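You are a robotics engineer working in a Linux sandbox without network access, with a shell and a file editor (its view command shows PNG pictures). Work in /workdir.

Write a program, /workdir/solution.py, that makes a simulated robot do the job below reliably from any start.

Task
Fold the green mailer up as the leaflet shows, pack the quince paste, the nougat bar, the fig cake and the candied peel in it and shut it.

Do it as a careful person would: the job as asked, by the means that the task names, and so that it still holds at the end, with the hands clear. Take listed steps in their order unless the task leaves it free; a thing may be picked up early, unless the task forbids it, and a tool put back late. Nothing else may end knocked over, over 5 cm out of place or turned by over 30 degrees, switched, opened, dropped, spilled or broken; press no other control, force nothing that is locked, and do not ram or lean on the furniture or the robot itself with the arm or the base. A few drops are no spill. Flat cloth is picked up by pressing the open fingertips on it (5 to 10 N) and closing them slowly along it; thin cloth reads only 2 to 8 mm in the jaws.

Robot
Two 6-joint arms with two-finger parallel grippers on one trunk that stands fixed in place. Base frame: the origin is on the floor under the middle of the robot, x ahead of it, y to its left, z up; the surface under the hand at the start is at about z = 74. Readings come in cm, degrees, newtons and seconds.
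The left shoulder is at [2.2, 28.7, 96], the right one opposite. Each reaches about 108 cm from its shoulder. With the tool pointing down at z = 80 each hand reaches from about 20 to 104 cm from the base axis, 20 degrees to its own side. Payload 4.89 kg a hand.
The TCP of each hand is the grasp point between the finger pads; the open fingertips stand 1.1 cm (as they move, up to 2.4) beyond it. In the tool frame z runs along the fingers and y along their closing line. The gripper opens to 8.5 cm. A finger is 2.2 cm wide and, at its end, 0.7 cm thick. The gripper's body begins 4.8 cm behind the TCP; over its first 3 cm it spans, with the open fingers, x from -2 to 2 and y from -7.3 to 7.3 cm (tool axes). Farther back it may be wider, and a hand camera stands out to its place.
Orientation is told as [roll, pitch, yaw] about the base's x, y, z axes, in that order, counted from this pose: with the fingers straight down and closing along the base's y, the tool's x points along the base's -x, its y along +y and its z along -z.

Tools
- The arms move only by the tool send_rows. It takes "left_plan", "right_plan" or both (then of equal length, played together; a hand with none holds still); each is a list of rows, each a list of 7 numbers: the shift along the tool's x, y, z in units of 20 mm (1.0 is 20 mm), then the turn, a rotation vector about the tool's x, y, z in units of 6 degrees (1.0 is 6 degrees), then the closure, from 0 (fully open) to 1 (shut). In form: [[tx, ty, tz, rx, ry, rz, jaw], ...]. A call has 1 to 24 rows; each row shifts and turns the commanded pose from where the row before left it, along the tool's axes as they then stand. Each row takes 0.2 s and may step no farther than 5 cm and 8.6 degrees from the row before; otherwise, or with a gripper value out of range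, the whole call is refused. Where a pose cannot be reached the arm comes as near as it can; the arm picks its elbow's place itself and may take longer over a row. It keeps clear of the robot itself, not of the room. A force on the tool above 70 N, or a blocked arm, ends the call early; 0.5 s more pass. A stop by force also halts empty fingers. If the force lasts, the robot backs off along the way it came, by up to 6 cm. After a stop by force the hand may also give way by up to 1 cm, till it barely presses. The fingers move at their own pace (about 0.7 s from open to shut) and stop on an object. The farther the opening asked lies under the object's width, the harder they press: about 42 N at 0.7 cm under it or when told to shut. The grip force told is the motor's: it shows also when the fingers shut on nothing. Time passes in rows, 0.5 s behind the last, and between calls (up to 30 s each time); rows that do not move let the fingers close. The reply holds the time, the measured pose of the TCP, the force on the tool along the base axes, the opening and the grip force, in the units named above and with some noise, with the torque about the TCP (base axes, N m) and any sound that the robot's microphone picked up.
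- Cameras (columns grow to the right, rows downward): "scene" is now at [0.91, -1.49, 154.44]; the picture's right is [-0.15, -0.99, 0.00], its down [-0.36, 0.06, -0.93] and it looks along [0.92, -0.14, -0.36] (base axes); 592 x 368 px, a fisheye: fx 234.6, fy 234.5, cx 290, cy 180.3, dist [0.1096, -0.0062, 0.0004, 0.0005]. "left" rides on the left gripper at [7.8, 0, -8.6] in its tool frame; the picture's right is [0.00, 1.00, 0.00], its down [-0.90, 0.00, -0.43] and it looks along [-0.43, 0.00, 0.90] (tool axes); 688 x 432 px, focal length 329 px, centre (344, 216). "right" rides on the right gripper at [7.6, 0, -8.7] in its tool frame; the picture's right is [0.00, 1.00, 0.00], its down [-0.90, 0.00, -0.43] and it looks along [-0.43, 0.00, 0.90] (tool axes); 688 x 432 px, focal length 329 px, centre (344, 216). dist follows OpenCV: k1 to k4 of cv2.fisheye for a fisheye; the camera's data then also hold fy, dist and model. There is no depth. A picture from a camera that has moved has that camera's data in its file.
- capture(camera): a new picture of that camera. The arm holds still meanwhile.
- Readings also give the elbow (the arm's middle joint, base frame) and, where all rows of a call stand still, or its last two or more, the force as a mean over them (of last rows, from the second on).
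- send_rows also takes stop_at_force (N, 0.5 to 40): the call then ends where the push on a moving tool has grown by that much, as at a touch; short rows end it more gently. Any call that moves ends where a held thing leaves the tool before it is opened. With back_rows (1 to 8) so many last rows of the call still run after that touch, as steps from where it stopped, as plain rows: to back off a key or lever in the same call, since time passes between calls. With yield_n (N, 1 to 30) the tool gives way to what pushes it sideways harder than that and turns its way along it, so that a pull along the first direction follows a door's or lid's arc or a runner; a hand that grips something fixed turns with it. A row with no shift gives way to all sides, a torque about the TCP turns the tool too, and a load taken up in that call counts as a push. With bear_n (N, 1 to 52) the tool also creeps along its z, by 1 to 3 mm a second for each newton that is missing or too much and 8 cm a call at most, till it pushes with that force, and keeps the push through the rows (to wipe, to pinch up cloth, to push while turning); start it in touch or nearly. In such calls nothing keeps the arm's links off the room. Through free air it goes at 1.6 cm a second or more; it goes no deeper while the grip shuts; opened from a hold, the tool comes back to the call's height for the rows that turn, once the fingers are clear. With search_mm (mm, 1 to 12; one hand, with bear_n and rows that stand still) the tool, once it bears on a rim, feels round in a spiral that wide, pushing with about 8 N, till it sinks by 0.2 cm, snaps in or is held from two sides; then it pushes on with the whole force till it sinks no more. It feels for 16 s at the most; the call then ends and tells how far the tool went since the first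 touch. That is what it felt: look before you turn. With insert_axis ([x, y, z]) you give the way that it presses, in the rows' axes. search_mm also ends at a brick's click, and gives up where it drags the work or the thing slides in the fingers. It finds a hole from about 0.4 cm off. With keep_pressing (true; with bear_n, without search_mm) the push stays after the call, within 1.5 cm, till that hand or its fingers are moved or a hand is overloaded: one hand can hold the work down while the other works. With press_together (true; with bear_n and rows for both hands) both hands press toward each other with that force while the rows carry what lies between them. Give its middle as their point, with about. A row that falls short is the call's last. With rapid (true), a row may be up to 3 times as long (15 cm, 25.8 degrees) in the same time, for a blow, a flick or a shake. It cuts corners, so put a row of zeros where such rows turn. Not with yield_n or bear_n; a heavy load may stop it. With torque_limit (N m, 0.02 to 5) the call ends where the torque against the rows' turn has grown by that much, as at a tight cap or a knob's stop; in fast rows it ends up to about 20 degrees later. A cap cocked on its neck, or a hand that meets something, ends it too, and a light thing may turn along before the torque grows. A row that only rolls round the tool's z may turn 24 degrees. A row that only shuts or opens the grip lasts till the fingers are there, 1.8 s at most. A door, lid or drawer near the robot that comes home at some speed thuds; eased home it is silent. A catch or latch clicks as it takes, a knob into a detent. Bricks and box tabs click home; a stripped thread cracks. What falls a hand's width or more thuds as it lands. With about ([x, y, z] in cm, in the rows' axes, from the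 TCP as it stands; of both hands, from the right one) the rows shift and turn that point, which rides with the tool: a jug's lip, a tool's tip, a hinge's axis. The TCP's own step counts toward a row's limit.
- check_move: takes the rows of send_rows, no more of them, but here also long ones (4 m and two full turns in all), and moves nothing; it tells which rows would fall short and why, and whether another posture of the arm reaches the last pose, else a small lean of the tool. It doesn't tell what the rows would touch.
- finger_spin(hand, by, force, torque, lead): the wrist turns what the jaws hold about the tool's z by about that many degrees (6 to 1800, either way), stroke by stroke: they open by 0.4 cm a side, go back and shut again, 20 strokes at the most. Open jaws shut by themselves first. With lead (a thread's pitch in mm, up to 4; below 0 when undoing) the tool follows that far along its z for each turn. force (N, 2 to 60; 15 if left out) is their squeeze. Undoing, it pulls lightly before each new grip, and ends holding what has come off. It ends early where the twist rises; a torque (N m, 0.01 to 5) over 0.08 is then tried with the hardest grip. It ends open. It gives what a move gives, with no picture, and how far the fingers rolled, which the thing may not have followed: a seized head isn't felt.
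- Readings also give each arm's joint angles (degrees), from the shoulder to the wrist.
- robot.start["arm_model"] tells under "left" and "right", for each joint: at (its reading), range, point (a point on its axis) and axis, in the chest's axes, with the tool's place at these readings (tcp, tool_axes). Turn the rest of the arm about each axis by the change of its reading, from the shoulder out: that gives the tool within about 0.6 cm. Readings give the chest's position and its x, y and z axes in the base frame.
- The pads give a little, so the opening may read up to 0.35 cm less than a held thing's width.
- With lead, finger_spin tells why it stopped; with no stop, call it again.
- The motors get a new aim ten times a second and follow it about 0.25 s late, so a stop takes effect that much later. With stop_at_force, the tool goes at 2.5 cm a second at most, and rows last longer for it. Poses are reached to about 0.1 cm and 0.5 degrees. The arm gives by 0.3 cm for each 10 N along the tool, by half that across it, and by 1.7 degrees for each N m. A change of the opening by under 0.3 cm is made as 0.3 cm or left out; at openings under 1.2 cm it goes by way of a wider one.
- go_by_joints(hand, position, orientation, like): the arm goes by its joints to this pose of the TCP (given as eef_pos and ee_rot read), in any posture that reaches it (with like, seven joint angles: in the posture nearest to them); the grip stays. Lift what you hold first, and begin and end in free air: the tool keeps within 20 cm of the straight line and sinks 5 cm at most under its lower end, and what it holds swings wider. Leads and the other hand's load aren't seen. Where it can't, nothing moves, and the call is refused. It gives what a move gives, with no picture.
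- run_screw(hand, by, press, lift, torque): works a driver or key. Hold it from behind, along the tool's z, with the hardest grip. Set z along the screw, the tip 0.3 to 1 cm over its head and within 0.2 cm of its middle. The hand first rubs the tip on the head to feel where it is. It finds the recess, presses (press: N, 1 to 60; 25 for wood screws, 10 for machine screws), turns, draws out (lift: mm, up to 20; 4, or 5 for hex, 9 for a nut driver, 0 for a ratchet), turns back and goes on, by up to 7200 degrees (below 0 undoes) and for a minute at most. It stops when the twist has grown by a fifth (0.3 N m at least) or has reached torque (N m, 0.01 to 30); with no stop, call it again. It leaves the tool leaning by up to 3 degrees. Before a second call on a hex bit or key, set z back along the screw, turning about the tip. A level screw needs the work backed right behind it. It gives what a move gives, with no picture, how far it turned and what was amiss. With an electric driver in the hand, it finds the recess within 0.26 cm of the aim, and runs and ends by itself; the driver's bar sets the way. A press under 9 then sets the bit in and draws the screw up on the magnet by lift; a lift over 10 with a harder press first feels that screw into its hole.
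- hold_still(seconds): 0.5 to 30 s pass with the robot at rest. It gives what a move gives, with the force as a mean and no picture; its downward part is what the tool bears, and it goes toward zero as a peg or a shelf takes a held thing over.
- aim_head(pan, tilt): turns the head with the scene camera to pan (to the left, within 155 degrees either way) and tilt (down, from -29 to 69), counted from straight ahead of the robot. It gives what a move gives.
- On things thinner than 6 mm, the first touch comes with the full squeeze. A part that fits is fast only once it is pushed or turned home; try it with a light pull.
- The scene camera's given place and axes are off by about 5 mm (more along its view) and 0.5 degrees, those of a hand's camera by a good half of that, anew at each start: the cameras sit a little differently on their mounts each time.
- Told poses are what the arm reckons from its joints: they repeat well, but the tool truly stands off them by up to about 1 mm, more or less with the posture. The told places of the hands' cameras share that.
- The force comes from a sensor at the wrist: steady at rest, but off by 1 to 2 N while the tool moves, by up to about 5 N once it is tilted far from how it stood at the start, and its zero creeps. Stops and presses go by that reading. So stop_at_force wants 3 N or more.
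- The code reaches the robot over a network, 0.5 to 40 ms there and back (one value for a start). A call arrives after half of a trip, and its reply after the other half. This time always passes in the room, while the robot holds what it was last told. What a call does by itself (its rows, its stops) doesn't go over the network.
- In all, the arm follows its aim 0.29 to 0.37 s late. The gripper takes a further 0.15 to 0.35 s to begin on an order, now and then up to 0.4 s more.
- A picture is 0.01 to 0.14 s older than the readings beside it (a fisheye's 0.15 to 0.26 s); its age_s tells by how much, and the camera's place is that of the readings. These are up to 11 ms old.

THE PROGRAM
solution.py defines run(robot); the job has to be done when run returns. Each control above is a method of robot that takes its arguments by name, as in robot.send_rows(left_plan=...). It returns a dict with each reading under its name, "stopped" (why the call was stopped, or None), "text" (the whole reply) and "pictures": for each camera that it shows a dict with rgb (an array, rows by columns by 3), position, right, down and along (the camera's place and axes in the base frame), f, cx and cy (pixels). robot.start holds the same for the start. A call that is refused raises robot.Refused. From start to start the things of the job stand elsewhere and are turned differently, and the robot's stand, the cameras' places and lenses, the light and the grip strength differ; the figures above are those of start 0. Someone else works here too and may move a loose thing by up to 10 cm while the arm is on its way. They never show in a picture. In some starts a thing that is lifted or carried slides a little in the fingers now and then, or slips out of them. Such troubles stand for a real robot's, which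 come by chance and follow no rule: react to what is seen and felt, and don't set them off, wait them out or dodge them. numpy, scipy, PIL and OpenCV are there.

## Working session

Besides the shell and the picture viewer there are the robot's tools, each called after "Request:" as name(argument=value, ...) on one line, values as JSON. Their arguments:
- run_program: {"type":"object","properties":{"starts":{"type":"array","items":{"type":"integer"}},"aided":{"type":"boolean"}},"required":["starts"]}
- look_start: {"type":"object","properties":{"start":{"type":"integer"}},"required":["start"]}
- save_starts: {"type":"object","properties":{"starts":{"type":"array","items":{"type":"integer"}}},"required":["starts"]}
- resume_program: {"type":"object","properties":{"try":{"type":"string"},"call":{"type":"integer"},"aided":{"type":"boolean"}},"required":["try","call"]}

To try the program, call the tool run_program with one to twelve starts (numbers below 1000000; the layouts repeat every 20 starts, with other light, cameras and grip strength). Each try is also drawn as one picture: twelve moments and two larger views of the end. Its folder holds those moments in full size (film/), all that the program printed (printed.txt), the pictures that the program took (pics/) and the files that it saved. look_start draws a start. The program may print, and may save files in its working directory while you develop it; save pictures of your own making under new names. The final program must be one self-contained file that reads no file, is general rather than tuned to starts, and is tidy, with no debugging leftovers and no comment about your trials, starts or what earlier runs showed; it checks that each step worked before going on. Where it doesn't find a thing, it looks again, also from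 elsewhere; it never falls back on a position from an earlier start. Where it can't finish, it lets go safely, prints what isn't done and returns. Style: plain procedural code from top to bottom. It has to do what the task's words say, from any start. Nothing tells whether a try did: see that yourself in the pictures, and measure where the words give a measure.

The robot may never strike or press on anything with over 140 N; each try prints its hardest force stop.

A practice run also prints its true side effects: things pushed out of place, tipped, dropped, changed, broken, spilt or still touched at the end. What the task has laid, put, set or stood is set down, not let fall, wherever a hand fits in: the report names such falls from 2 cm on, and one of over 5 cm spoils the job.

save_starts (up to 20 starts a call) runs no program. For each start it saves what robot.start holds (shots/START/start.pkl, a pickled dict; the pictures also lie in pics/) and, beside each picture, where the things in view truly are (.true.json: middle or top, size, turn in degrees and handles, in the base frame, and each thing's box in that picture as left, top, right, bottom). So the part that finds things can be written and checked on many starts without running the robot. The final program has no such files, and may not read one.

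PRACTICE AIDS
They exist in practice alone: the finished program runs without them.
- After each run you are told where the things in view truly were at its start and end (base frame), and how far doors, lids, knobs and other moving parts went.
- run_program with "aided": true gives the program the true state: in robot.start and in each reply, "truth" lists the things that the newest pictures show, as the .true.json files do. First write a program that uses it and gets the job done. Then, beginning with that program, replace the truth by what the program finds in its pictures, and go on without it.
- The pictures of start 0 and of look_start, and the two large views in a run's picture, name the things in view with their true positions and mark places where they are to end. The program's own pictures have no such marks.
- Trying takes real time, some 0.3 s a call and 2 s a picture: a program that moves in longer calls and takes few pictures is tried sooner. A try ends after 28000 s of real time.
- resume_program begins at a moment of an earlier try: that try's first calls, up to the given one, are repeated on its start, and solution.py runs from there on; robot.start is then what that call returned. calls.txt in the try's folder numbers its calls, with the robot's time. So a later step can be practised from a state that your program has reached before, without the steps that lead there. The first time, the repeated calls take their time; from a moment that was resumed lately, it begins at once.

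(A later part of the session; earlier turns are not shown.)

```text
truly, at the start (base frame, cm): green mailer middle [65.8, 1.5, 74.1], turned -98.0 degrees; quince paste middle [69.8, 31.8, 74.9], turned -17.0 degrees; green mailer inside top [66.2, 1.4, 74.3], turned -98.0 degrees; nougat bar middle [82.8, 23.2, 74.8], turned 165.0 degrees; fig cake middle [82.9, -23.8, 74.9], turned 22.0 degrees; candied peel middle [77.2, -33.4, 74.8], turned -23.0 degrees; green mailer left inner wall middle [68.4, 20.5, 74.1], turned to 0.0 degrees (shut 90.0, open 0.0); green mailer left wall top middle [67.9, 17.3, 74.1], turned to 0.0 degrees (shut 90.0, open 0.0); green mailer left front ear middle [59.1, 14.4, 74.1], turned to -0.0 degrees (shut 90.0, open 0.0); green mailer left outer wall middle [67.5, 14.1, 74.1], turned to -0.0 degrees (shut 90.0, open 0.0); green mailer right front ear middle [55.9, -9.3, 74.1], turned to -0.0 degrees (shut 90.0, open 0.0); green mailer right inner wall middle [63.3, -17.5, 74.1], turned to 0.0 degrees (shut 90.0, open 0.0); green mailer left back ear middle [75.8, 12.2, 74.1], turned to 0.0 degrees (shut 90.0, open 0.0); green mailer right wall top middle [63.8, -14.4, 74.1], turned to 0.0 degrees (shut 90.0, open 0.0); green mailer right outer wall middle [64.2, -11.2, 74.1], turned to -0.0 degrees (shut 90.0, open 0.0); green mailer front wall middle [57.4, 2.6, 74.1], turned to 0.0 degrees (shut 90.0, open 0.0)
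truly, at the end (base frame, cm): green mailer left wall top middle [65.5, 9.3, 80.0], turned to 82.2 degrees (shut 90.0, open 0.0); green mailer right wall top middle [63.8, -9.6, 80.0], turned to 87.1 degrees (shut 90.0, open 0.0); green mailer left lid wing middle [65.4, 8.4, 77.6], turned to 92.3 degrees (shut 90.0, open 0.0); green mailer right lid wing middle [63.9, -8.8, 77.6], turned to 91.6 degrees (shut 90.0, open 0.0); green mailer left outer wall middle [65.5, 9.6, 77.1], turned to 89.6 degrees (shut 90.0, open 0.0); green mailer right outer wall middle [63.8, -10.0, 77.1], turned to 89.5 degrees (shut 90.0, open 0.0); green mailer left inner wall middle [65.4, 8.9, 77.2], turned to 97.0 degrees (shut 90.0, open 0.0); green mailer right inner wall middle [63.8, -9.3, 77.1], turned to 92.2 degrees (shut 90.0, open 0.0); green mailer lid middle [64.7, -0.2, 79.7], turned to 91.1 degrees (shut 90.0, open 0.0); green mailer front wall middle [59.0, 0.3, 77.0], turned to 89.3 degrees (shut 90.0, open 0.0); green mailer tuck flap middle [59.3, 0.3, 77.0], turned to 88.5 degrees (shut 90.0, open 0.0); green mailer back wall middle [70.2, -0.7, 77.1], turned to 91.1 degrees (shut 90.0, open 0.0)
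truly, parts that move: green mailer left inner wall turns from 90 (shut) to 0 (open) degrees: 0 at the start, 0 to 110.8 on the way, 97 at the end; green mailer left wall top turns from 90 (shut) to 0 (open) degrees: 0 at the start, -0.6 to 82.6 on the way, 82.2 at the end; green mailer left front ear turns from 90 (shut) to 0 (open) degrees: -0 at the start, -18.1 to 145.4 on the way, 89.5 at the end; green mailer left outer wall turns from 90 (shut) to 0 (open) degrees: -0 at the start, -0 to 90.5 on the way, 89.6 at the end; green mailer right front ear turns from 90 (shut) to 0 (open) degrees: -0 at the start, -18.1 to 148 on the way, 89.5 at the end; green mailer right inner wall turns from 90 (shut) to 0 (open) degrees: 0 at the start, 0 to 109.5 on the way, 92.2 at the end; green mailer left back ear turns from 90 (shut) to 0 (open) degrees: 0 at the start, -45.5 to 145.5 on the way, 89.5 at the end; green mailer right wall top turns from 90 (shut) to 0 (open) degrees: 0 at the start, 0 to 99 on the way, 87.1 at the end
The mailer is folded, packed and shut.

start 238: the program ran to its end; ended at 820 s after 378 calls; force stops 0; side effects: none; picture: runs/060_start238/film.png
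truly, at the start (base frame, cm): green mailer middle [61.4, -8.2, 74.1], turned -180.0 degrees; quince paste middle [49.0, 22.9, 74.9], turned 37.0 degrees; green mailer inside top [61.4, -8.6, 74.3], turned -180.0 degrees; nougat bar middle [58.2, 40.0, 74.8], turned 167.0 degrees; fig cake middle [50.8, -47.0, 74.9], turned 58.0 degrees; candied peel middle [43.0, -31.4, 74.8], turned 87.0 degrees; green mailer left lid wing middle [72.2, -25.2, 74.1], turned to 0.0 degrees (shut 90.0, open 0.0); green mailer tuck flap middle [61.4, -33.2, 74.1], turned to -0.0 degrees (shut 90.0, open 0.0); green mailer lid middle [61.4, -25.1, 74.1], turned to -0.0 degrees (shut 90.0, open 0.0); green mailer left back ear middle [73.4, -16.6, 74.1], turned to 0.0 degrees (shut 90.0, open 0.0); green mailer back wall middle [61.4, -16.8, 74.1], turned to -0.0 degrees (shut 90.0, open 0.0); green mailer right lid wing middle [50.6, -25.2, 74.1], turned to 0.0 degrees (shut 90.0, open 0.0); green mailer right front ear middle [49.4, 0.2, 74.1], turned to -0.0 degrees (shut 90.0, open 0.0); green mailer front wall middle [61.4, 0.3, 74.1], turned to 0.0 degrees (shut 90.0, open 0.0); green mailer left outer wall middle [74.1, -8.2, 74.1], turned to -0.0 degrees (shut 90.0, open 0.0); green mailer right back ear middle [49.4, -16.6, 74.1], turned to 0.0 degrees (shut 90.0, open 0.0)
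truly, at the end (base frame, cm): green mailer left wall top middle [54.2, 9.7, 80.0], turned to 90.3 degrees (shut 90.0, open 0.0); green mailer right wall top middle [54.4, -9.3, 80.0], turned to 89.2 degrees (shut 90.0, open 0.0); green mailer left lid wing middle [54.2, 8.8, 77.6], turned to 91.5 degrees (shut 90.0, open 0.0); green mailer right lid wing middle [54.4, -8.4, 77.6], turned to 92.0 degrees (shut 90.0, open 0.0); green mailer left outer wall middle [54.2, 10.0, 77.1], turned to 89.5 degrees (shut 90.0, open 0.0); green mailer right outer wall middle [54.4, -9.7, 77.1], turned to 89.5 degrees (shut 90.0, open 0.0); green mailer left inner wall middle [54.2, 9.3, 77.1], turned to 89.0 degrees (shut 90.0, open 0.0); green mailer right inner wall middle [54.4, -9.0, 77.1], turned to 90.1 degrees (shut 90.0, open 0.0); green mailer lid middle [54.3, 0.2, 79.7], turned to 91.1 degrees (shut 90.0, open 0.0); green mailer front wall middle [48.6, 0.1, 77.0], turned to 89.1 degrees (shut 90.0, open 0.0); green mailer tuck flap middle [48.9, 0.1, 76.9], turned to 88.5 degrees (shut 90.0, open 0.0); green mailer back wall middle [59.9, 0.2, 77.1], turned to 91.3 degrees (shut 90.0, open 0.0)
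truly, parts that move: green mailer left lid wing turns from 90 (shut) to 0 (open) degrees: 0 at the start, 0 to 155.3 on the way, 91.5 at the end; green mailer tuck flap turns from 90 (shut) to 0 (open) degrees: -0 at the start, -1.1 to 121.8 on the way, 88.5 at the end; green mailer lid turns from 90 (shut) to 0 (open) degrees: -0 at the start, -44.2 to 91.1 on the way, 91.1 at the end; green mailer left back ear turns from 90 (shut) to 0 (open) degrees: 0 at the start, -53.1 to 146.6 on the way, 89.5 at the end; green mailer back wall turns from 90 (shut) to 0 (open) degrees: -0 at the start, -0 to 154.4 on the way, 91.3 at the end; green mailer right lid wing turns from 90 (shut) to 0 (open) degrees: 0 at the start, 0 to 156.2 on the way, 92 at the end; green mailer right front ear turns from 90 (shut) to 0 (open) degrees: -0 at the start, -22.3 to 150.2 on the way, 89.5 at the end; green mailer front wall turns from 90 (shut) to 0 (open) degrees: 0 at the start, 0 to 144.4 on the way, 89.1 at the end
The mailer is folded, packed and shut.

start 239: the program ran to its end; ended at 880 s after 409 calls; force stops 0; side effects: none; picture: runs/060_start239/film.png
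truly, at the start (base frame, cm): green mailer middle [67.2, 22.2, 74.1], turned 142.0 degrees; quince paste middle [89.5, 30.9, 74.9], turned -73.0 degrees; green mailer inside top [66.9, 21.9, 74.3], turned 142.0 degrees; nougat bar middle [65.6, 46.9, 74.8], turned 180.0 degrees; fig cake middle [54.4, -9.6, 74.9], turned -68.0 degrees; candied peel middle [57.5, -18.4, 74.8], turned 75.0 degrees; green mailer right front ear middle [62.9, 36.2, 74.1], turned to -0.0 degrees (shut 90.0, open 0.0); green mailer right inner wall middle [52.1, 34.0, 74.1], turned to 0.0 degrees (shut 90.0, open 0.0); green mailer right wall top middle [54.6, 32.1, 74.1], turned to 0.0 degrees (shut 90.0, open 0.0); green mailer right outer wall middle [57.1, 30.1, 74.1], turned to -0.0 degrees (shut 90.0, open 0.0); green mailer tuck flap middle [51.7, 2.6, 74.1], turned to -0.0 degrees (shut 90.0, open 0.0); green mailer left lid wing middle [65.1, 2.1, 74.1], turned to 0.0 degrees (shut 90.0, open 0.0); green mailer front wall middle [72.4, 28.9, 74.1], turned to 0.0 degrees (shut 90.0, open 0.0); green mailer lid middle [56.7, 8.9, 74.1], turned to -0.0 degrees (shut 90.0, open 0.0); green mailer right back ear middle [52.5, 23.0, 74.1], turned to 0.0 degrees (shut 90.0, open 0.0); green mailer left back ear middle [71.4, 8.2, 74.1], turned to 0.0 degrees (shut 90.0, open 0.0)
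truly, at the end (base frame, cm): green mailer middle [56.9, 0.2, 74.1], turned -90.0 degrees; green mailer right wall top middle [56.8, -9.3, 80.0], turned to 90.4 degrees (shut 90.0, open 0.0); green mailer left wall top middle [56.9, 9.7, 79.9], turned to 92.3 degrees (shut 90.0, open 0.0); green mailer right lid wing middle [56.9, -8.5, 77.6], turned to 91.6 degrees (shut 90.0, open 0.0); green mailer left lid wing middle [56.9, 8.7, 77.6], turned to 93.8 degrees (shut 90.0, open 0.0); green mailer right outer wall middle [56.8, -9.7, 77.1], turned to 89.5 degrees (shut 90.0, open 0.0); green mailer left outer wall middle [56.9, 10.0, 77.1], turned to 89.5 degrees (shut 90.0, open 0.0); green mailer right inner wall middle [56.8, -9.0, 77.1], turned to 88.9 degrees (shut 90.0, open 0.0); green mailer left inner wall middle [56.9, 9.3, 77.1], turned to 87.0 degrees (shut 90.0, open 0.0); green mailer lid middle [56.9, 0.2, 79.7], turned to 91.1 degrees (shut 90.0, open 0.0); green mailer front wall middle [51.2, 0.2, 77.0], turned to 89.2 degrees (shut 90.0, open 0.0); green mailer tuck flap middle [51.5, 0.2, 76.9], turned to 88.5 degrees (shut 90.0, open 0.0); green mailer back wall middle [62.5, 0.2, 77.1], turned to 91.3 degrees (shut 90.0, open 0.0)
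truly, parts that move: green mailer right front ear turns from 90 (shut) to 0 (open) degrees: -0 at the start, -18.2 to 146.2 on the way, 89.5 at the end; green mailer right inner wall turns from 90 (shut) to 0 (open) degrees: 0 at the start, 0 to 109.9 on the way, 88.9 at the end; green mailer right wall top turns from 90 (shut) to 0 (open) degrees: 0 at the start, 0 to 99.6 on the way, 90.4 at the end; green mailer right outer wall turns from 90 (shut) to 0 (open) degrees: -0 at the start, -0 to 90.4 on the way, 89.5 at the end; green mailer tuck flap turns from 90 (shut) to 0 (open) degrees: -0 at the start, -1.8 to 121.5 on the way, 88.5 at the end; green mailer left lid wing turns from 90 (shut) to 0 (open) degrees: 0 at the start, 0 to 158.9 on the way, 93.8 at the end; green mailer front wall turns from 90 (shut) to 0 (open) degrees: 0 at the start, 0 to 142.9 on the way, 89.2 at the end; green mailer lid turns from 90 (shut) to 0 (open) degrees: -0 at the start, -43.8 to 91.1 on the way, 91.1 at the end
The mailer is folded, packed and shut.
```

```bash
cd /workdir; ls; wc -l p*.py main.py; cat rs.sh tr.sh rl.sh build.sh; sh rs.sh 060_start222
```

```text
build.sh
c1.py
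cam.py
d1.py
d2.py
d3.txt
dev.py
dry.py
e1.py
ed.py
hv0.pkl
hv1.pkl
hv2.pkl
last.sh
lib0.py
m2.py
main.py
main_v1.py
mont.py
ops.py
ops_old.py
ov.py
p1_base.py
p2_see.py
p3_clear.py
p4_fold.py
p5_pack.py
p6_lid.py
p7_run.py
pics
rl.sh
rs.sh
rt.sh
runs
shots
solution.py
start0
summ.py
t.py
t2.py
t3.py
t4.py
tr.sh
v1.py
v2.py
v3.py
v4.py
v5.py
v6.py
   201 p1_base.py
   283 p2_see.py
   153 p3_clear.py
   247 p4_fold.py
    31 p5_pack.py
    89 p6_lid.py
   111 p7_run.py
  1115 main.py
  2230 total
# short log of runs with this prefix
for d in /workdir/runs/$1*; do echo "== ${d##*/}"; grep -v -e sweets -e 'held thing left' -e '] place_blank' -e ' pack [a-z]' -e 'set_aside [a-z]' -e 'roll_side_wall.*as much as' $d/log.txt | sed -E 's/ place [-0-9. ]+ err [-0-9. ]+ ag/ ag/; s/ \{1: .*//; s/; the commanded.*//; s/<(fold|pack|shut)_box:[0-9]+//; s/ clicks / c/' | cut -c1-150; done
# tr.sh run from to
awk -v a=$2 -v b=$3 '{k=substr($1,2)+0} k>=a&&k<=b' /workdir/runs/$1/trace.txt | sed -E 's/<fold_side:[0-9]+//; s/<(fold|pack|shut)_box:[0-9]+//; s/roll_side_wall//; s/; the commanded.*//; s/stopped in row//; s/the force on the tool changed by as much as was asked/TOUCH/; s/the held thing left the tool/LEFT/' | cut -c1-170
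d=$(ls -d /workdir/runs/* | tail -1); cut -c1-240 $d/log.txt
cd /workdir; python3 - <<'P'
open('main.py','w').write('\n\n\n'.join(open(f).read().strip('\n') for f in 'p1_base.py p2_see.py p3_clear.py p4_fold.py p5_pack.py p6_lid.py p7_run.py'.split())+'\n')
P
== 060_start222
#12 calibrate place 66.0 -10.2 -90.8 err 0.02 -0.11 0.2 edge 48.20000000000033
  !! #37 set_aside:566<make_room:1051 stopped in row 5 (left hand): the force on the tool changed by as much as was asked
#53 slide_blank 55.7 0.0 -90.0
#60 slide_blank 55.7 0.0 -90.0
#85 [150] look ag 0.98 c0 F=-1/-1 FW=81/84 BW=31/-0 RFE=-2/-6 LFE=-4/-6 LIW=-4/0
#100 [196] look ag 0.96 c0 F=1/1 BW=95/-0 lid=5/8 RBE=-27/-25 LBE=-28/-25 RIW=-4/0 LW=-3/0
#111 [213] look ag 0.96 c0 RFE=-6/-6 LBE=-25/-25
#128 [246] look ag 0.97 c0 BW=88/-0 lid=-21/-20 RIW=-0/0 LW=1/0
#147 [296] look ag 0.97 c0 BW=84/-0 RFE=89/86 RBE=89/84
#166 [346] look ag 0.97 c0 FW=84/84 LFE=90/88 LBE=88/86
#213 [444] look ag 0.97 c0 LOW=54/52 LWT=45/39 LIW=70/69
#256 [535] look ag 0.97 c0 LOW=53/51 LIW=42/70
#298 [620] look ag 0.97 c0 RBE=92/84 LOW=54/52
```

```bash
cd /workdir; cat p1_base.py p4_fold.py
```

```text
"""Fold the green mailer, pack the four sweets in it and shut it.

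Lengths are in cm and angles in degrees. The mailer's own frame has u to the right along the front wall,
v from the front wall to the lid and w up, with its origin on the table under the middle of the floor panel.
Work on one side is written for the right side (side = 1) and mirrored for the left (side = -1).
"""
import re
from itertools import product

import cv2
import numpy as np
from scipy import ndimage
from scipy.spatial.transform import Rotation

U, V, W = np.eye(3)
TABLE = 74.0
OPEN = 8.5
HAND = {1: 'right', -1: 'left'}
SHOULDERS = np.array([(2.2, -28.7), (2.2, 28.7)])

# Tool axes with the fingers straight down, named after the side on which the hand camera stands.
CAMERA_FRONT = np.array([-V, -U, -W]).T
CAMERA_OUTSIDE = np.array([U, -V, -W]).T

# Length, width and height of each carton, and its range of hue and least saturation where the table looks like WOOD.
SWEETS = {
    'quince paste': ((6.2, 4.0, 1.8), (23, 35), 0.65),
    'candied peel': ((6.4, 3.8, 1.7), (41, 55), 0.65),
    'fig cake': ((5.6, 4.2, 1.8), (295, 350), 0.3),
    'nougat bar': ((7.0, 3.4, 1.7), (195, 230), 0.3),
}
WOOD = np.array([200, 165, 110])

state = {}


class Trouble(Exception):
    """A step could not be carried out."""


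# ---------------------------------------------------------------- geometry

def vec(*values):
    return np.array(values, float)


def sin(angle):
    return np.sin(np.radians(angle))


def cos(angle):
    return np.cos(np.radians(angle))


def turn(axis, angle):
    return Rotation.from_rotvec(axis * np.radians(angle)).as_matrix()


def wrap(angle, period=360):
    return (angle + period / 2) % period - period / 2


def to_base(point, place=None):
    """A point of the mailer's frame in the base frame; place is the mailer's x, y and yaw."""
    x, y, yaw = state['place'] if place is None else place
    return vec(x, y, TABLE) + np.asarray(point, float) @ turn(W, yaw).T


def tip_length(gap):
    """How far the fingertips stand beyond the TCP at this opening."""
    return np.sqrt(5.75 ** 2 - (gap / 2 - 0.57) ** 2) - 3.32


def tip_radius(axes, direction):
    """Half the size of the shut fingertips along a direction."""
    return 1.1 * abs(direction @ axes[:, 0]) + 0.7 * abs(direction @ axes[:, 1])


def pose(tip, axes, gap=0.0, side=1, place=None, shut_to=None):
    """The hand's pose that has the middle of the fingertips at a point of the mailer's frame.

    With shut_to, the fingertips get there once the jaws have closed to that opening.
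    """
    place = state['place'] if place is None else place
    mirror = np.diag([side, 1, 1])
    axes = turn(W, place[2]) @ mirror @ axes @ np.diag([1, side, 1])
    length = tip_length(gap if shut_to is None else shut_to)
    return to_base(mirror @ np.asarray(tip, float), place) - length * axes[:, 2], axes, gap


def base_pose(tip, axes, gap=0.0, side=1):
    """As pose, in a frame that faces the robot: u is the distance to the side and v the base's x."""
    return pose(tip, axes, gap, side, place=(0, 0, -90))


def shifted(target, by=(0, 0, 0), back=0.0, gap=None):
    """A pose moved along the base's axes and drawn back along its own fingers."""
    position, axes, old_gap = target
    return position + np.asarray(by, float) - back * axes[:, 2], axes, old_gap if gap is None else gap


# ---------------------------------------------------------------- moving the arms

def measured(side):
    reply, hand = state['reply'], HAND[side]
    axes = Rotation.from_euler('xyz', reply[hand + '_ee_rot'], degrees=True).as_matrix() @ np.diag([-1, 1, -1])
    return vec(*reply[hand + '_eef_pos']), axes


def finger_gap(side):
    return state['reply'][HAND[side] + '_finger_gap']


def holding(side):
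    return state['reply'][HAND[side] + '_finger_force'] > 2.5 and finger_gap(side) > 0.15


def take_reply(reply):
    state['reply'] = reply
    state['clicks'] += sum(line.count('click') for line in reply['text'].splitlines() if line.startswith('heard'))


def wait(seconds):
    take_reply(state['robot'].hold_still(seconds=seconds))


def between(start, goal, step, swing):
    """Even steps of both hands from one pair of poses to the next."""
    spin = {s: Rotation.from_matrix(start[s][1].T @ goal[s][1]).as_rotvec() for s in HAND}
    need = max(max(np.linalg.norm(goal[s][0] - start[s][0]) / step, np.degrees(np.linalg.norm(spin[s])) / swing)
               for s in HAND)
    count = max(1, int(np.ceil(need - 1e-6)))
    return [{s: (start[s][0] + (goal[s][0] - start[s][0]) * k / count,
                 start[s][1] @ Rotation.from_rotvec(spin[s] * k / count).as_matrix(), goal[s][2]) for s in HAND}
            for k in range(1, count + 1)]


def row(start, goal):
    shift = start[1].T @ (goal[0] - start[0]) / 2
    spin = np.degrees(Rotation.from_matrix(start[1].T @ goal[1]).as_rotvec()) / 6
    return [float(x) for x in (*shift, *spin, np.clip(1 - goal[2] / OPEN, 0, 1))]


def take_out_drift(sides):
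    """Rows are relative and their errors add up: a hand that rests unloaded is where it was last told to be."""
    for side in sides:
        position, (aim, axes, gap) = measured(side)[0], state['aim'][side]
        force = np.linalg.norm(state['reply'][HAND[side] + '_contact_force'])
        if force < 3 and not holding(side) and np.linalg.norm(position - aim) < 0.4:
            state['aim'] = {**state['aim'], side: (position, axes, gap)}


def move(ways, step=4.0, swing=8.0, hold=0, touch=None, carrying=False):
    """Lead the hands, given as {side: pose or list of poses}, along their ways together.

    With touch, the move ends where it meets that force and True is returned.
    """
    ways = {s: way if isinstance(way, list) else [way] for s, way in ways.items()}
    todo = [state['aim']]
    for k in range(max(map(len, ways.values()))):
        goal = {s: ways[s][min(k, len(ways[s]) - 1)] if s in ways else state['aim'][s] for s in HAND}
        todo += between(todo[-1], goal, step, swing)
    todo = todo[1:] + todo[-1:] * hold
    options = {'stop_at_force': touch} if touch else {}
    while todo:
        part = [state['aim']] + todo[:24]
        plans = {HAND[s] + '_plan': [row(a[s], b[s]) for a, b in zip(part, part[1:])] for s in HAND}
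        take_reply(state['robot'].send_rows(**plans, **options))
        stopped, text = state['reply']['stopped'], state['reply']['text']
        if not stopped and not re.search('out of reach|short', text):
            state['aim'], todo = part[-1], todo[24:]
            if not todo:
                take_out_drift([s for s in HAND if np.allclose(part[-2][s][0], part[-1][s][0])
                                and part[0][s][2] == part[-1][s][2]])
            continue
        found = re.search(r'row (\d+)', text)
        done = min(int(found.group(1)) if found else 1, len(part) - 1) - 1
        state['aim'] = {s: (*measured(s), todo[done][s][2]) for s in HAND}
        if stopped and 'held thing' in stopped and not carrying:
            # Card that slides between or off the fingers is no loss: go on.
            todo = between(state['aim'], todo[done], step, swing) + todo[done + 1:]
        elif stopped and touch and 'held thing' not in stopped:
            return True
        else:
            raise Trouble(stopped or 'a pose is out of reach')
    return False


def set_jaws(side, gap):
    move({side: shifted(state['aim'][side], gap=gap)}, hold=4)


def look_pose(side, slant=0):
    """High beside the mailer with the hand camera on it, swung by slant toward the lid."""
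    swing = turn(W, slant)
    return pose(swing @ vec(16, -1, 27), swing @ turn(V, 17) @ CAMERA_OUTSIDE, OPEN, side)


def aside(side, gap=0.0):
    """Between the look pose and the work, clear of the lid."""
    return pose((25, -3, 19), turn(V, 20) @ CAMERA_FRONT, gap, side)
# ---------------------------------------------------------------- folding the box
# Creases spring back to about six tenths of their fold, so each is bent well past square and held a moment.

def pressing(side, point, axes, gap, depth):
    """Poses above, just over and pressed on the flat card; depth is the give of the arm."""
    lowest = 0.75 * tip_radius(axes, W) + abs(axes[2, 1]) * gap / 2
    return [pose((*point, 0.3 + lowest + height), axes, gap, side) for height in (6, 0.8, -depth)]


def under_front(u, radius, angle, clear, beyond):
    """The right fingers under the blank's front edge, when that is swung up about a crease radius behind it."""
    axes = turn(U, 30) @ CAMERA_FRONT
    edge = vec(u, -11.37 + radius * (1 - cos(angle)), radius * sin(angle))
    return pose(edge + axes @ vec(1.1 + clear, 0, beyond), axes)


def pushing(crease, along, normal, distance, axes, side=1):
    """The shut fingers against the back of a panel that runs along from its crease and is pushed to normal."""
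    return pose(crease + distance * along - (0.15 + tip_radius(axes, normal)) * normal, axes, 0, side)


def start_back_crease():
    """Lift the overhanging front of the blank about the back crease, so that the lid stays off the table."""
    hold = pressing(-1, (3, 8.7), turn(U, -20) @ turn(V, 35) @ CAMERA_OUTSIDE, 0, 0.6)
    move({-1: hold[:2], 1: [under_front(3, 17, 0, 1.2, beyond) for beyond in (-8, -2)]}, hold=1)
    move({-1: hold[2], 1: [under_front(3, 17, 0, 1.2, 3.2), under_front(3, 17, 0, 0.55, 3.6)]}, step=1, hold=1)
    move({1: shifted(state['aim'][1], 4 * W)}, step=0.8)
    move({1: [under_front(3, 17, angle, 0, 2) for angle in range(20, 71, 10)]}, step=2, hold=2)
    wait(4)
    move({1: [under_front(3, 17, angle, 0, 2) for angle in range(60, 19, -10)]
          + [under_front(3, 17, 10, 1.5, 0)]}, step=3)
    move({-1: shifted(hold[1], 6 * W)}, step=2)


def fold_front_wall():
    axes = turn(U, -33) @ CAMERA_FRONT
    hold = pressing(-1, (1, 1.6), axes, OPEN, 1.1)
    move({-1: pose((12, 4, 19), turn(U, -15) @ CAMERA_OUTSIDE, 0, -1), 1: pose((12, -17, 15), turn(U, 20) @ CAMERA_FRONT)})
    if state['folds']['back wall'] < 15:
        start_back_crease()
    move({-1: [pose((1, 3.6, 10), axes, OPEN, -1), pose((1, 3, 6), axes, OPEN, -1)],
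          1: [under_front(2.4, 5.72, 0, 1.5, -3), under_front(2.4, 5.72, 0, 1.2, 3.2)]}, hold=1)
    move({-1: hold[1:]}, step=1, hold=1)
    move({1: under_front(2.4, 5.72, 0, 0.55, 3.6)}, step=0.5)
    move({1: shifted(state['aim'][1], 3.6 * W)}, step=0.6)

    def at(angle):
        if angle <= 60:
            return under_front(2.4, 5.72, angle, 0, 1.8)
        lean = turn(U, np.interp(angle, (60, 120), (30, 35))) @ CAMERA_FRONT
        return pushing(vec(2.4 * (150 - angle) / 90, -5.65, 0.15), vec(0, -cos(angle), sin(angle)),
                       vec(0, sin(angle), cos(angle)), 3.8, lean)

    move({1: [at(angle) for angle in range(30, 136, 15)]}, step=1)
    move({1: [at(145), at(152)]}, step=0.3, hold=2)
    wait(6)
    move({1: [at(angle) for angle in range(140, 59, -20)] + [pose((8, -14, 11), turn(U, 20) @ CAMERA_FRONT)]})
    move({-1: [pose((1, 3.6, 9), axes, OPEN, -1), pose((8, 0, 19), turn(U, -15) @ CAMERA_FRONT, OPEN, -1)]}, step=3)


def fold_back_wall():
    """Swing the lid over from behind, then slide down it to bend the back crease alone."""
    start = min(state['folds']['back wall'], 80)
    slant, steep = turn(V, 45) @ CAMERA_FRONT, turn(V, 10) @ CAMERA_FRONT

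    def at(angle, distance=19.6, axes=slant, u=6.5, clear=0.0):
        normal = vec(0, -sin(angle), cos(angle))
        crease = vec(u, 5.65, 0.15) - (clear + 3.4 * max(0, cos(angle))) * normal
        return pushing(crease, vec(0, cos(angle), sin(angle)), normal, distance, axes)

    hold = pressing(-1, (17.8, 0), turn(V, 30) @ CAMERA_OUTSIDE, OPEN, 0.9)
    move({-1: hold[:2], 1: [aside(1), shifted(at(start, u=19, clear=1), 5 * W), at(start, u=15, clear=1)]}, hold=1)
    move({-1: hold[2]}, step=0.6)
    move({1: at(start, clear=1)}, step=1.5)
    move({1: [at(angle) for angle in range(40, 131, 10) if angle > start] + [at(139, 17, steep, 2)]}, step=3, hold=1)
    move({1: [at(145, 12, steep, 1), at(150, 7, steep, 1), at(154, 5, steep, 1)]}, step=1.5)
    move({1: at(160, 4.8, steep, 1)}, step=0.3, hold=1)
    wait(12)
    move({1: [at(150, 7, steep, 1), at(143, 12, steep, 1), at(136, 17, steep, 2)]
          + [at(angle) for angle in (125, 110, 100, 90, 82)] + [pose((22, 9, 24), slant)]})
    move({-1: shifted(hold[0], back=8)})


FRONT_CORNER = dict(u=5.7, w=3.6, lean=30)


def front_pinch(side, gap=0.0, back=0.0, tip_up=0.0, u=3.5, w=2.8, lean=22):
    """This side's hand on the front wall; tip_up tips the box about its bottom edge on that side."""
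    axes, pivot = turn(V, lean) @ CAMERA_OUTSIDE, vec(9.9, 0, 0)
    tip = vec(u, -5.7, w) - back * axes[:, 2]
    tipped = turn(V, tip_up)
    return pose(pivot + tipped @ (tip - pivot), tipped @ axes, gap, side, shut_to=0)


def grip_front(side, **where):
    move({side: [front_pinch(side, 4, 12, **where), front_pinch(side, 4, 4.5, **where)]})
    if move({side: front_pinch(side, 4, **where)}, step=1.5, touch=8):
        raise Trouble('the fingers met something over the front wall')
    set_jaws(side, 0)
    if not 0.15 < finger_gap(side) < 0.6:
        raise Trouble('the front wall is not between the fingers')


def let_go(side, gap=3.4, back=12):
    set_jaws(side, gap)
    move({side: shifted(state['aim'][side], back=back)}, step=3)


def fold_ears(side):
    """Fold the two ears of this side in over the floor, while the other hand holds the box."""
    axes = turn(V, 54) @ CAMERA_FRONT

    def at(wall, angle, w):
        return pushing(vec(9.5, 5.65 * wall, w), vec(cos(angle), -wall * sin(angle), 0),
                       vec(-sin(angle), -wall * cos(angle), 0), 3.7, axes, side)

    grip_front(-side)
    for wall, name, lead in ((-1, 'front', [(20, -11, 10), (13, -11, 3)]),
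                             (1, 'back', [(18.5, 0, 3), (18.5, 11, 2.6), (13.3, 11, 2.6)])):
        if state['folds'][f'{HAND[side]} {name} ear'] > 70:
            continue
        move({side: [aside(side)] + [pose(point, axes, 0, side) for point in lead]})
        move({side: [at(wall, angle, 2.6) for angle in (-35, 0, 20, 40, 60, 80, 100)]
              + [at(wall, 120, 2.2), at(wall, 135, 1.9), at(wall, 152, 1.6)]}, step=2.5, hold=2)
        wait(6)
        move({side: [at(wall, angle, 1.8) for angle in (120, 100, 80, 60)]
              + [pose((19, 3 * wall, 4), axes, 0, side)]}, step=3)
    move({side: aside(side)})
    let_go(-side)


def raise_side_wall(side):
    """Tip the box to get a finger under the side flap and crease its outer wall."""
    axes = turn(V, 48) @ CAMERA_FRONT

    def at(angle):
        return pushing(vec(9.83, 0, 0.15), vec(cos(angle), 0, sin(angle)), vec(-sin(angle), 0, cos(angle)),
                       10, axes, side)

    move({side: [aside(side), pose((27, 0, 3), axes, 0, side)]})
    move({-side: [front_pinch(-side, tip_up=angle) for angle in (4, 8, 13)]}, step=1, swing=3, hold=1)
    move({side: pose((19.7, 0, 1.1), axes, 0, side)}, step=2)
    move({-side: [front_pinch(-side, tip_up=angle) for angle in (8, 4, 0)]}, step=1, swing=3, hold=1)
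    move({side: [at(angle) for angle in (20, 30, 45, 60, 75, 90)]}, step=2, hold=1)
    move({side: [at(angle) for angle in (70, 50, 32)] + [pose((23, 0, 5), axes, 0, side)]}, step=3)


def roll_side_wall(side):
    """Roll the inner wall over the ears with the open jaws, and press its tabs into their slots."""
    def hand(lean):
        return turn(U, np.interp(lean, (34, 45), (9, 5))) @ turn(V, lean) @ CAMERA_FRONT

    def jaws(inner_tip, lean, gap):
        return pose(inner_tip + vec(cos(lean), 0, -sin(lean)) * gap / 2, hand(lean), gap, side)

    def lifting(angle):
        along, normal = vec(cos(angle), 0, sin(angle)), vec(-sin(angle), 0, cos(angle))
        return jaws(vec(10.22, 0, -0.24) + 9.8 * along - 0.2 * normal, 45, 5.5)

    def rolling(angle, lean, gap=None):
        top = vec(9.83 - 0.67 * sin(angle / 2), 0, 5.96 + 0.67 * cos(angle / 2))
        tip = top + 3.3 * vec(-sin(angle), 0, cos(angle)) + 0.15 * vec(cos(angle), 0, sin(angle))
        tip += vec(0.5, 0, -0.5) * max(0, 1 - angle / 45)
        return jaws(tip, lean, gap or (9.98 - tip[0]) / cos(lean))

    def astride(w, gap, lean=0):
        return jaws(vec(9.98 - gap * cos(lean), 0, w + gap * sin(lean)), lean, gap)

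    clicks_before = state['clicks']
    move({side: pose((22, 0, 4.5), hand(45), 5.5, side)}, hold=2)
    move({side: [lifting(angle) for angle in (45, 60, 75)] + [rolling(angle, 45, 5.5) for angle in (0, 20)]}, step=2)
    move({side: [rolling(angle, 45, 5.5) for angle in (40, 60, 75, 90)]}, step=1.5, hold=1)
    for angle, lean in ((112, 34), (135, 22)):
        move({side: rolling(angle, lean)}, step=1, swing=5, hold=2)
    move({side: [astride(3.2, 3.2, 10), astride(1.2, 3.4)]}, step=0.7, swing=5, hold=2)
    # Rising while the jaws close lifts the tabs over the floor; sliding down in a light grip draws them into the slots.
    for w, gap in ((1.5, 2.8), (1.9, 2.3), (2.3, 1.8), (2.7, 1.3)):
        move({side: astride(w, gap)}, step=0.2, hold=2)
    full_grip = state['reply'][HAND[-side] + '_finger_force']
    for grip in (14, 9, 18):
        gap = 0.97 - 0.72 * grip / max(grip, full_grip)
        move({side: shifted(astride(3, 1), gap=gap)}, step=0.3, hold=4)
        move({side: shifted(astride(0.2, 1), gap=gap)}, step=0.2, hold=4, touch=36)
        set_jaws(side, 2)
        move({side: astride(3, 2)}, step=0.5)
        if state['clicks'] > clicks_before:
            break
    move({side: astride(8, 2)}, step=1.5)
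    for v, w in ((0, 5.1), (-3, 4.9)):
        move({side: [pose((9.4, v, height), hand(0), 0, side) for height in (8.5, 7)]}, step=1.5, hold=3)
        move({side: pose((9.4, v, w), hand(0), 0, side)}, step=0.3, hold=2)
        move({side: pose((9.4, v, 8), hand(0), 0, side)}, step=1.5)
        if state['clicks'] >= clicks_before + 2:
            break
    move({side: [pose((10, -2, 11), hand(0), 0, side), aside(side)]})


def fold_side(side):
    grip_front(-side)
    if state['folds'][f'{HAND[side]} outer wall'] < 30:
        raise_side_wall(side)
    else:
        move({side: [aside(side), pose((25, 0, 5), turn(V, 45) @ CAMERA_FRONT, 0, side)]})
    roll_side_wall(side)
    let_go(-side)


def slide_box(goal):
    """Slide the box over the table by its front wall."""
    grip_front(-1)
    state['place'] = goal
    move({-1: front_pinch(-1)}, step=1.2, swing=3, hold=1)
    let_go(-1)


def lid_lean():
    """How far the lid leans forward from upright."""
    return state['folds']['back wall'] + state['folds']['lid'] - 90


def lid_pinch(side, wall, lean, gap=0.0, back=0.0):
    """This side's hand on the top corner of the lid, with the back wall at this angle and the lid leaning forward by lean."""
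    axes = turn(U, lean) @ turn(V, 40) @ CAMERA_OUTSIDE
    tip = vec(5, 5.65 + 5.8 * cos(wall), 0.15 + 5.8 * sin(wall)) + turn(U, lean) @ W * 9.65
    return pose(tip - back * axes[:, 2], axes, gap, side, shut_to=0)


def grip_lid(side):
    wall, lean = state['folds']['back wall'], lid_lean()
    move({side: [lid_pinch(side, wall, lean, OPEN, back) for back in (9, 0.5)]}, step=3, hold=1)
    move({side: lid_pinch(side, wall, lean)}, hold=5)
    if not 0.15 < finger_gap(side) < 0.6:
        raise Trouble('the lid is not between the fingers')


def lean_lid_back():
    """Bend the lid back at its own crease, so that its wings stand clear of the side flaps and of the hands."""
    start = state['folds']['back wall'], lid_lean()
    grip_front(-1, **FRONT_CORNER)
    grip_lid(1)
    move({1: [lid_pinch(1, *step) for step in np.linspace(start, (122, -17), 6)]}, step=0.7, swing=4, hold=1)
    wait(5)
    move({1: [lid_pinch(1, wall, -17) for wall in (112, 102, 92)]}, step=0.7)
    let_go(1, gap=6, back=9)
    let_go(-1)
```

```bash
cd /workdir; ls runs/060_start222/ | head -80; sh tr.sh 060_start222 166 215
```

```text
calls.txt
film
film.png
log.txt
pics
printed.txt
s0000_calibrate.pkl
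s0000_make_room.pkl
s0018_set_aside.pkl
s0029_set_aside.pkl
s0046_place_blank.pkl
s0049_slide_blank.pkl
s0056_slide_blank.pkl
s0063_fold_front_wall.pkl
s0064_start_back_crease.pkl
s0085_fold_back_wall.pkl
s0085_look.pkl
s0100_look.pkl
s0100_slide_box.pkl
s0111_lean_lid_back.pkl
s0111_look.pkl
s0128_fold_ears.pkl
s0128_look.pkl
s0147_fold_ears.pkl
s0147_look.pkl
s0166_fold_side.pkl
s0166_look.pkl
s0213_fold_side.pkl
s0213_look.pkl
s0256_fold_side.pkl
s0256_look.pkl
s0298_look.pkl
solution.py
trace.txt
#167 [348] grip_front:735 |l -16.0 -0.8 27.0 F 0 -0 -1 g8.47/0 |r 5.4 -5.7 7.1 F 1 1 0 g4.05/0
#168 [351] grip_front:736 |l -16.0 -0.8 27.0 F 0 -0 -1 g8.47/0 |r 3.7 -5.7 2.8 F 0 0 0 g4.05/0
#169 [353] set_jaws:190<grip_front:738 |l -16.0 -0.8 27.0 F 0 -0 -1 g8.47/0 |r 3.6 -5.7 2.7 F -0 0 -0 g0.27/17
#170 [357] raise_side_wall:779 |l -27.1 0.0 3.0 F 1 -2 -1 g0.00/14 |r 3.6 -5.7 2.7 F 0 1 -0 g0.27/18
#171 [359] raise_side_wall:780 |l -27.1 -0.0 3.0 F 1 -3 -1 g0.00/14 |r 4.4 -5.7 4.1 F -0 0 1 g0.27/17
#172 [361] raise_side_wall:781 |l -19.7 -0.0 1.1 F 0 -2 -1 g0.00/14 |r 4.4 -5.7 4.1 F -1 0 1 g0.27/17
#173 [363] raise_side_wall:782 |l -19.7 -0.0 1.1 F -0 -2 -2 g0.00/15 |r 3.7 -5.7 2.7 F 1 0 -0 g0.27/18
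#174 [365] raise_side_wall:783 |l -10.5 -0.0 10.1 F -0 -2 -1 g0.00/15 |r 3.7 -5.7 2.7 F 1 -0 -0 g0.27/17
#175 [368] raise_side_wall:784 |l -23.0 0.0 5.1 F 1 -2 -1 g0.00/15 |r 3.7 -5.7 2.7 F 0 0 -0 g0.27/17
#176 [369] :809 |l -22.0 0.0 4.6 F -0 -1 -2 g5.51/0 |r 3.7 -5.7 2.7 F 0 0 -0 g0.27/17
#177 [371] :810 |l -10.9 0.0 7.6 F -1 -2 -1 g5.51/0 |r 3.7 -5.7 2.7 F 2 -0 0 g0.27/17
#178 [373] :811 |l -8.0 0.0 4.7 F -1 -2 2 g5.58/1 |r 3.7 -5.7 2.7 F 2 -0 -1 g0.31/17
#179 [374] :813 |l -8.1 0.0 4.0 F 1 -1 2 g4.52/1 |r 3.7 -5.7 2.7 F 1 0 -2 g0.27/18
#180 [376] :813 |l -8.4 -0.0 3.3 F 1 -1 2 g3.43/1 |r 3.7 -5.7 2.7 F 0 1 -1 g0.27/17
#181 [379] :814 |l -8.4 0.0 1.2 F -0 0 1 g3.26/1 |r 3.7 -5.7 2.7 F 2 1 -1 g0.27/16
#182 [381] :817 |l -8.6 0.0 1.5 F 3 0 0 g3.54/2 |r 3.6 -5.7 2.7 F -1 1 -0 g0.27/17  5 (left hand): LEFT
#183 [382] :817 |l -8.6 0.0 1.5 F -1 1 0 g2.92/3 |r 3.6 -5.7 2.7 F 3 -0 -1 g0.27/17
#184 [383] :817 |l -8.9 0.1 1.8 F -4 1 -2 g2.28/3 |r 3.6 -5.7 2.9 F 4 0 0 g0.31/17
#185 [386] :817 |l -9.2 0.1 2.2 F -3 1 -2 g1.97/3 |r 3.6 -5.7 2.9 F 4 -0 0 g0.31/17
#186 [387] :817 |l -9.5 0.1 2.5 F -5 1 -3 g1.16/4 |r 3.6 -5.7 3.0 F 6 -0 1 g0.31/18
#187 [389] :821 |l -9.6 0.0 2.8 F -4 1 -5 g0.99/14 |r 3.6 -5.7 3.0 F 5 -1 3 g0.27/18
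#188 [393] :822 |l -9.5 0.2 0.9 F -2 -0 16 g0.95/13 |r 3.6 -5.8 2.8 F 5 1 -2 g0.31/18
#189 [396] set_jaws:190<:823 |l -9.6 0.1 0.9 F 2 -0 1 g2.01/0 |r 3.5 -5.7 2.8 F -0 1 -1 g0.27/17
#190 [398] :824 |l -9.1 0.0 2.9 F -2 1 -3 g2.07/3 |r 3.6 -5.7 3.0 F 4 -0 2 g0.27/18
#191 [400] :821 |l -9.6 0.0 2.9 F -1 1 -0 g0.99/11 |r 3.6 -5.7 2.9 F 2 0 2 g0.27/17
#192 [404] :822 |l -9.5 0.1 0.7 F -5 1 12 g0.92/10 |r 3.6 -5.7 2.7 F 3 0 -2 g0.31/17
#193 [407] set_jaws:190<:823 |l -9.6 0.1 0.8 F 2 1 1 g2.01/1 |r 3.5 -5.7 2.8 F -1 0 -1 g0.27/17
#194 [409] :824 |l -9.1 0.0 2.8 F -2 1 -2 g2.07/2 |r 3.6 -5.7 2.9 F 3 -0 1 g0.27/17
#195 [411] :821 |l -9.6 -0.0 2.8 F -2 1 -0 g0.95/13 |r 3.6 -5.7 2.9 F 3 -1 1 g0.27/18
#196 [416] :822 |l -9.6 0.2 1.0 F -4 -1 18 g0.92/16 |r 3.6 -5.7 2.7 F 4 1 -3 g0.31/17
#197 [418] set_jaws:190<:823 |l -9.6 0.1 1.0 F 2 -0 0 g2.07/1 |r 3.5 -5.7 2.8 F -1 1 -1 g0.27/17
#198 [421] :824 |l -9.2 0.1 2.9 F -1 1 0 g1.50/0 |r 3.7 -5.7 2.8 F 2 -0 -1 g0.31/18
#199 [422] :827 |l -9.0 0.0 7.9 F 0 -0 -0 g2.01/0 |r 3.5 -5.7 2.9 F 0 1 2 g0.27/17
#200 [424] :829 |l -9.5 -0.0 7.0 F 0 0 2 g0.00/18 |r 3.5 -5.7 2.8 F 0 0 -2 g0.27/17
#201 [426] :830 |l -9.3 -0.0 6.3 F 3 -6 31 g0.00/12 |r 3.5 -5.7 2.7 F -2 1 -4 g0.31/17
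#202 [427] :831 |l -9.4 -0.0 7.8 F 1 0 -0 g0.00/18 |r 3.5 -5.7 2.8 F -0 -0 -1 g0.27/17
#203 [429] :829 |l -9.5 -3.0 6.9 F 1 0 0 g0.00/18 |r 3.5 -5.7 2.8 F -0 0 -1 g0.27/17
#204 [432] :830 |l -9.2 -3.0 6.3 F 3 -7 34 g0.00/12 |r 3.5 -5.7 2.7 F -2 2 -4 g0.27/17
#205 [433] :831 |l -9.4 -3.0 7.9 F 1 0 -0 g0.00/18 |r 3.5 -5.7 2.8 F -0 0 -1 g0.27/17
#206 [435] :834 |l -24.9 -3.0 19.0 F 0 -1 -0 g0.00/18 |r 3.5 -5.7 2.8 F 0 -0 -1 g0.27/18
#207 [437] set_jaws:190<let_go:744 |l -24.9 -2.9 19.0 F 1 -1 -1 g0.00/18 |r 3.5 -5.7 2.9 F -0 0 -1 g3.40/0
#208 [439] let_go:745 |l -24.9 -2.9 19.0 F 1 -0 -1 g0.00/18 |r 8.0 -5.7 14.0 F -0 0 -1 g3.40/0
#209 [443] take_pictures:429<look:471 |l -15.0 5.8 27.0 F -0 -1 -1 g8.53/0 |r 14.0 -7.7 27.0 F -0 -0 -0 g8.47/0
#212 [444] look:472 |l -16.1 -1.0 27.0 F 1 -1 -0 g8.53/0 |r 16.0 -1.0 27.0 F 0 -0 -1 g8.47/0
#214 [447] grip_front:735 |l -16.1 -0.9 27.0 F 1 -0 -0 g8.53/0 |r 5.2 -5.8 7.2 F 0 -0 -0 g3.94/0
#215 [449] grip_front:736 |l -16.1 -0.9 27.0 F 0 0 -0 g8.53/0 |r 3.6 -5.8 3.0 F 0 0 -0 g3.94/0
```

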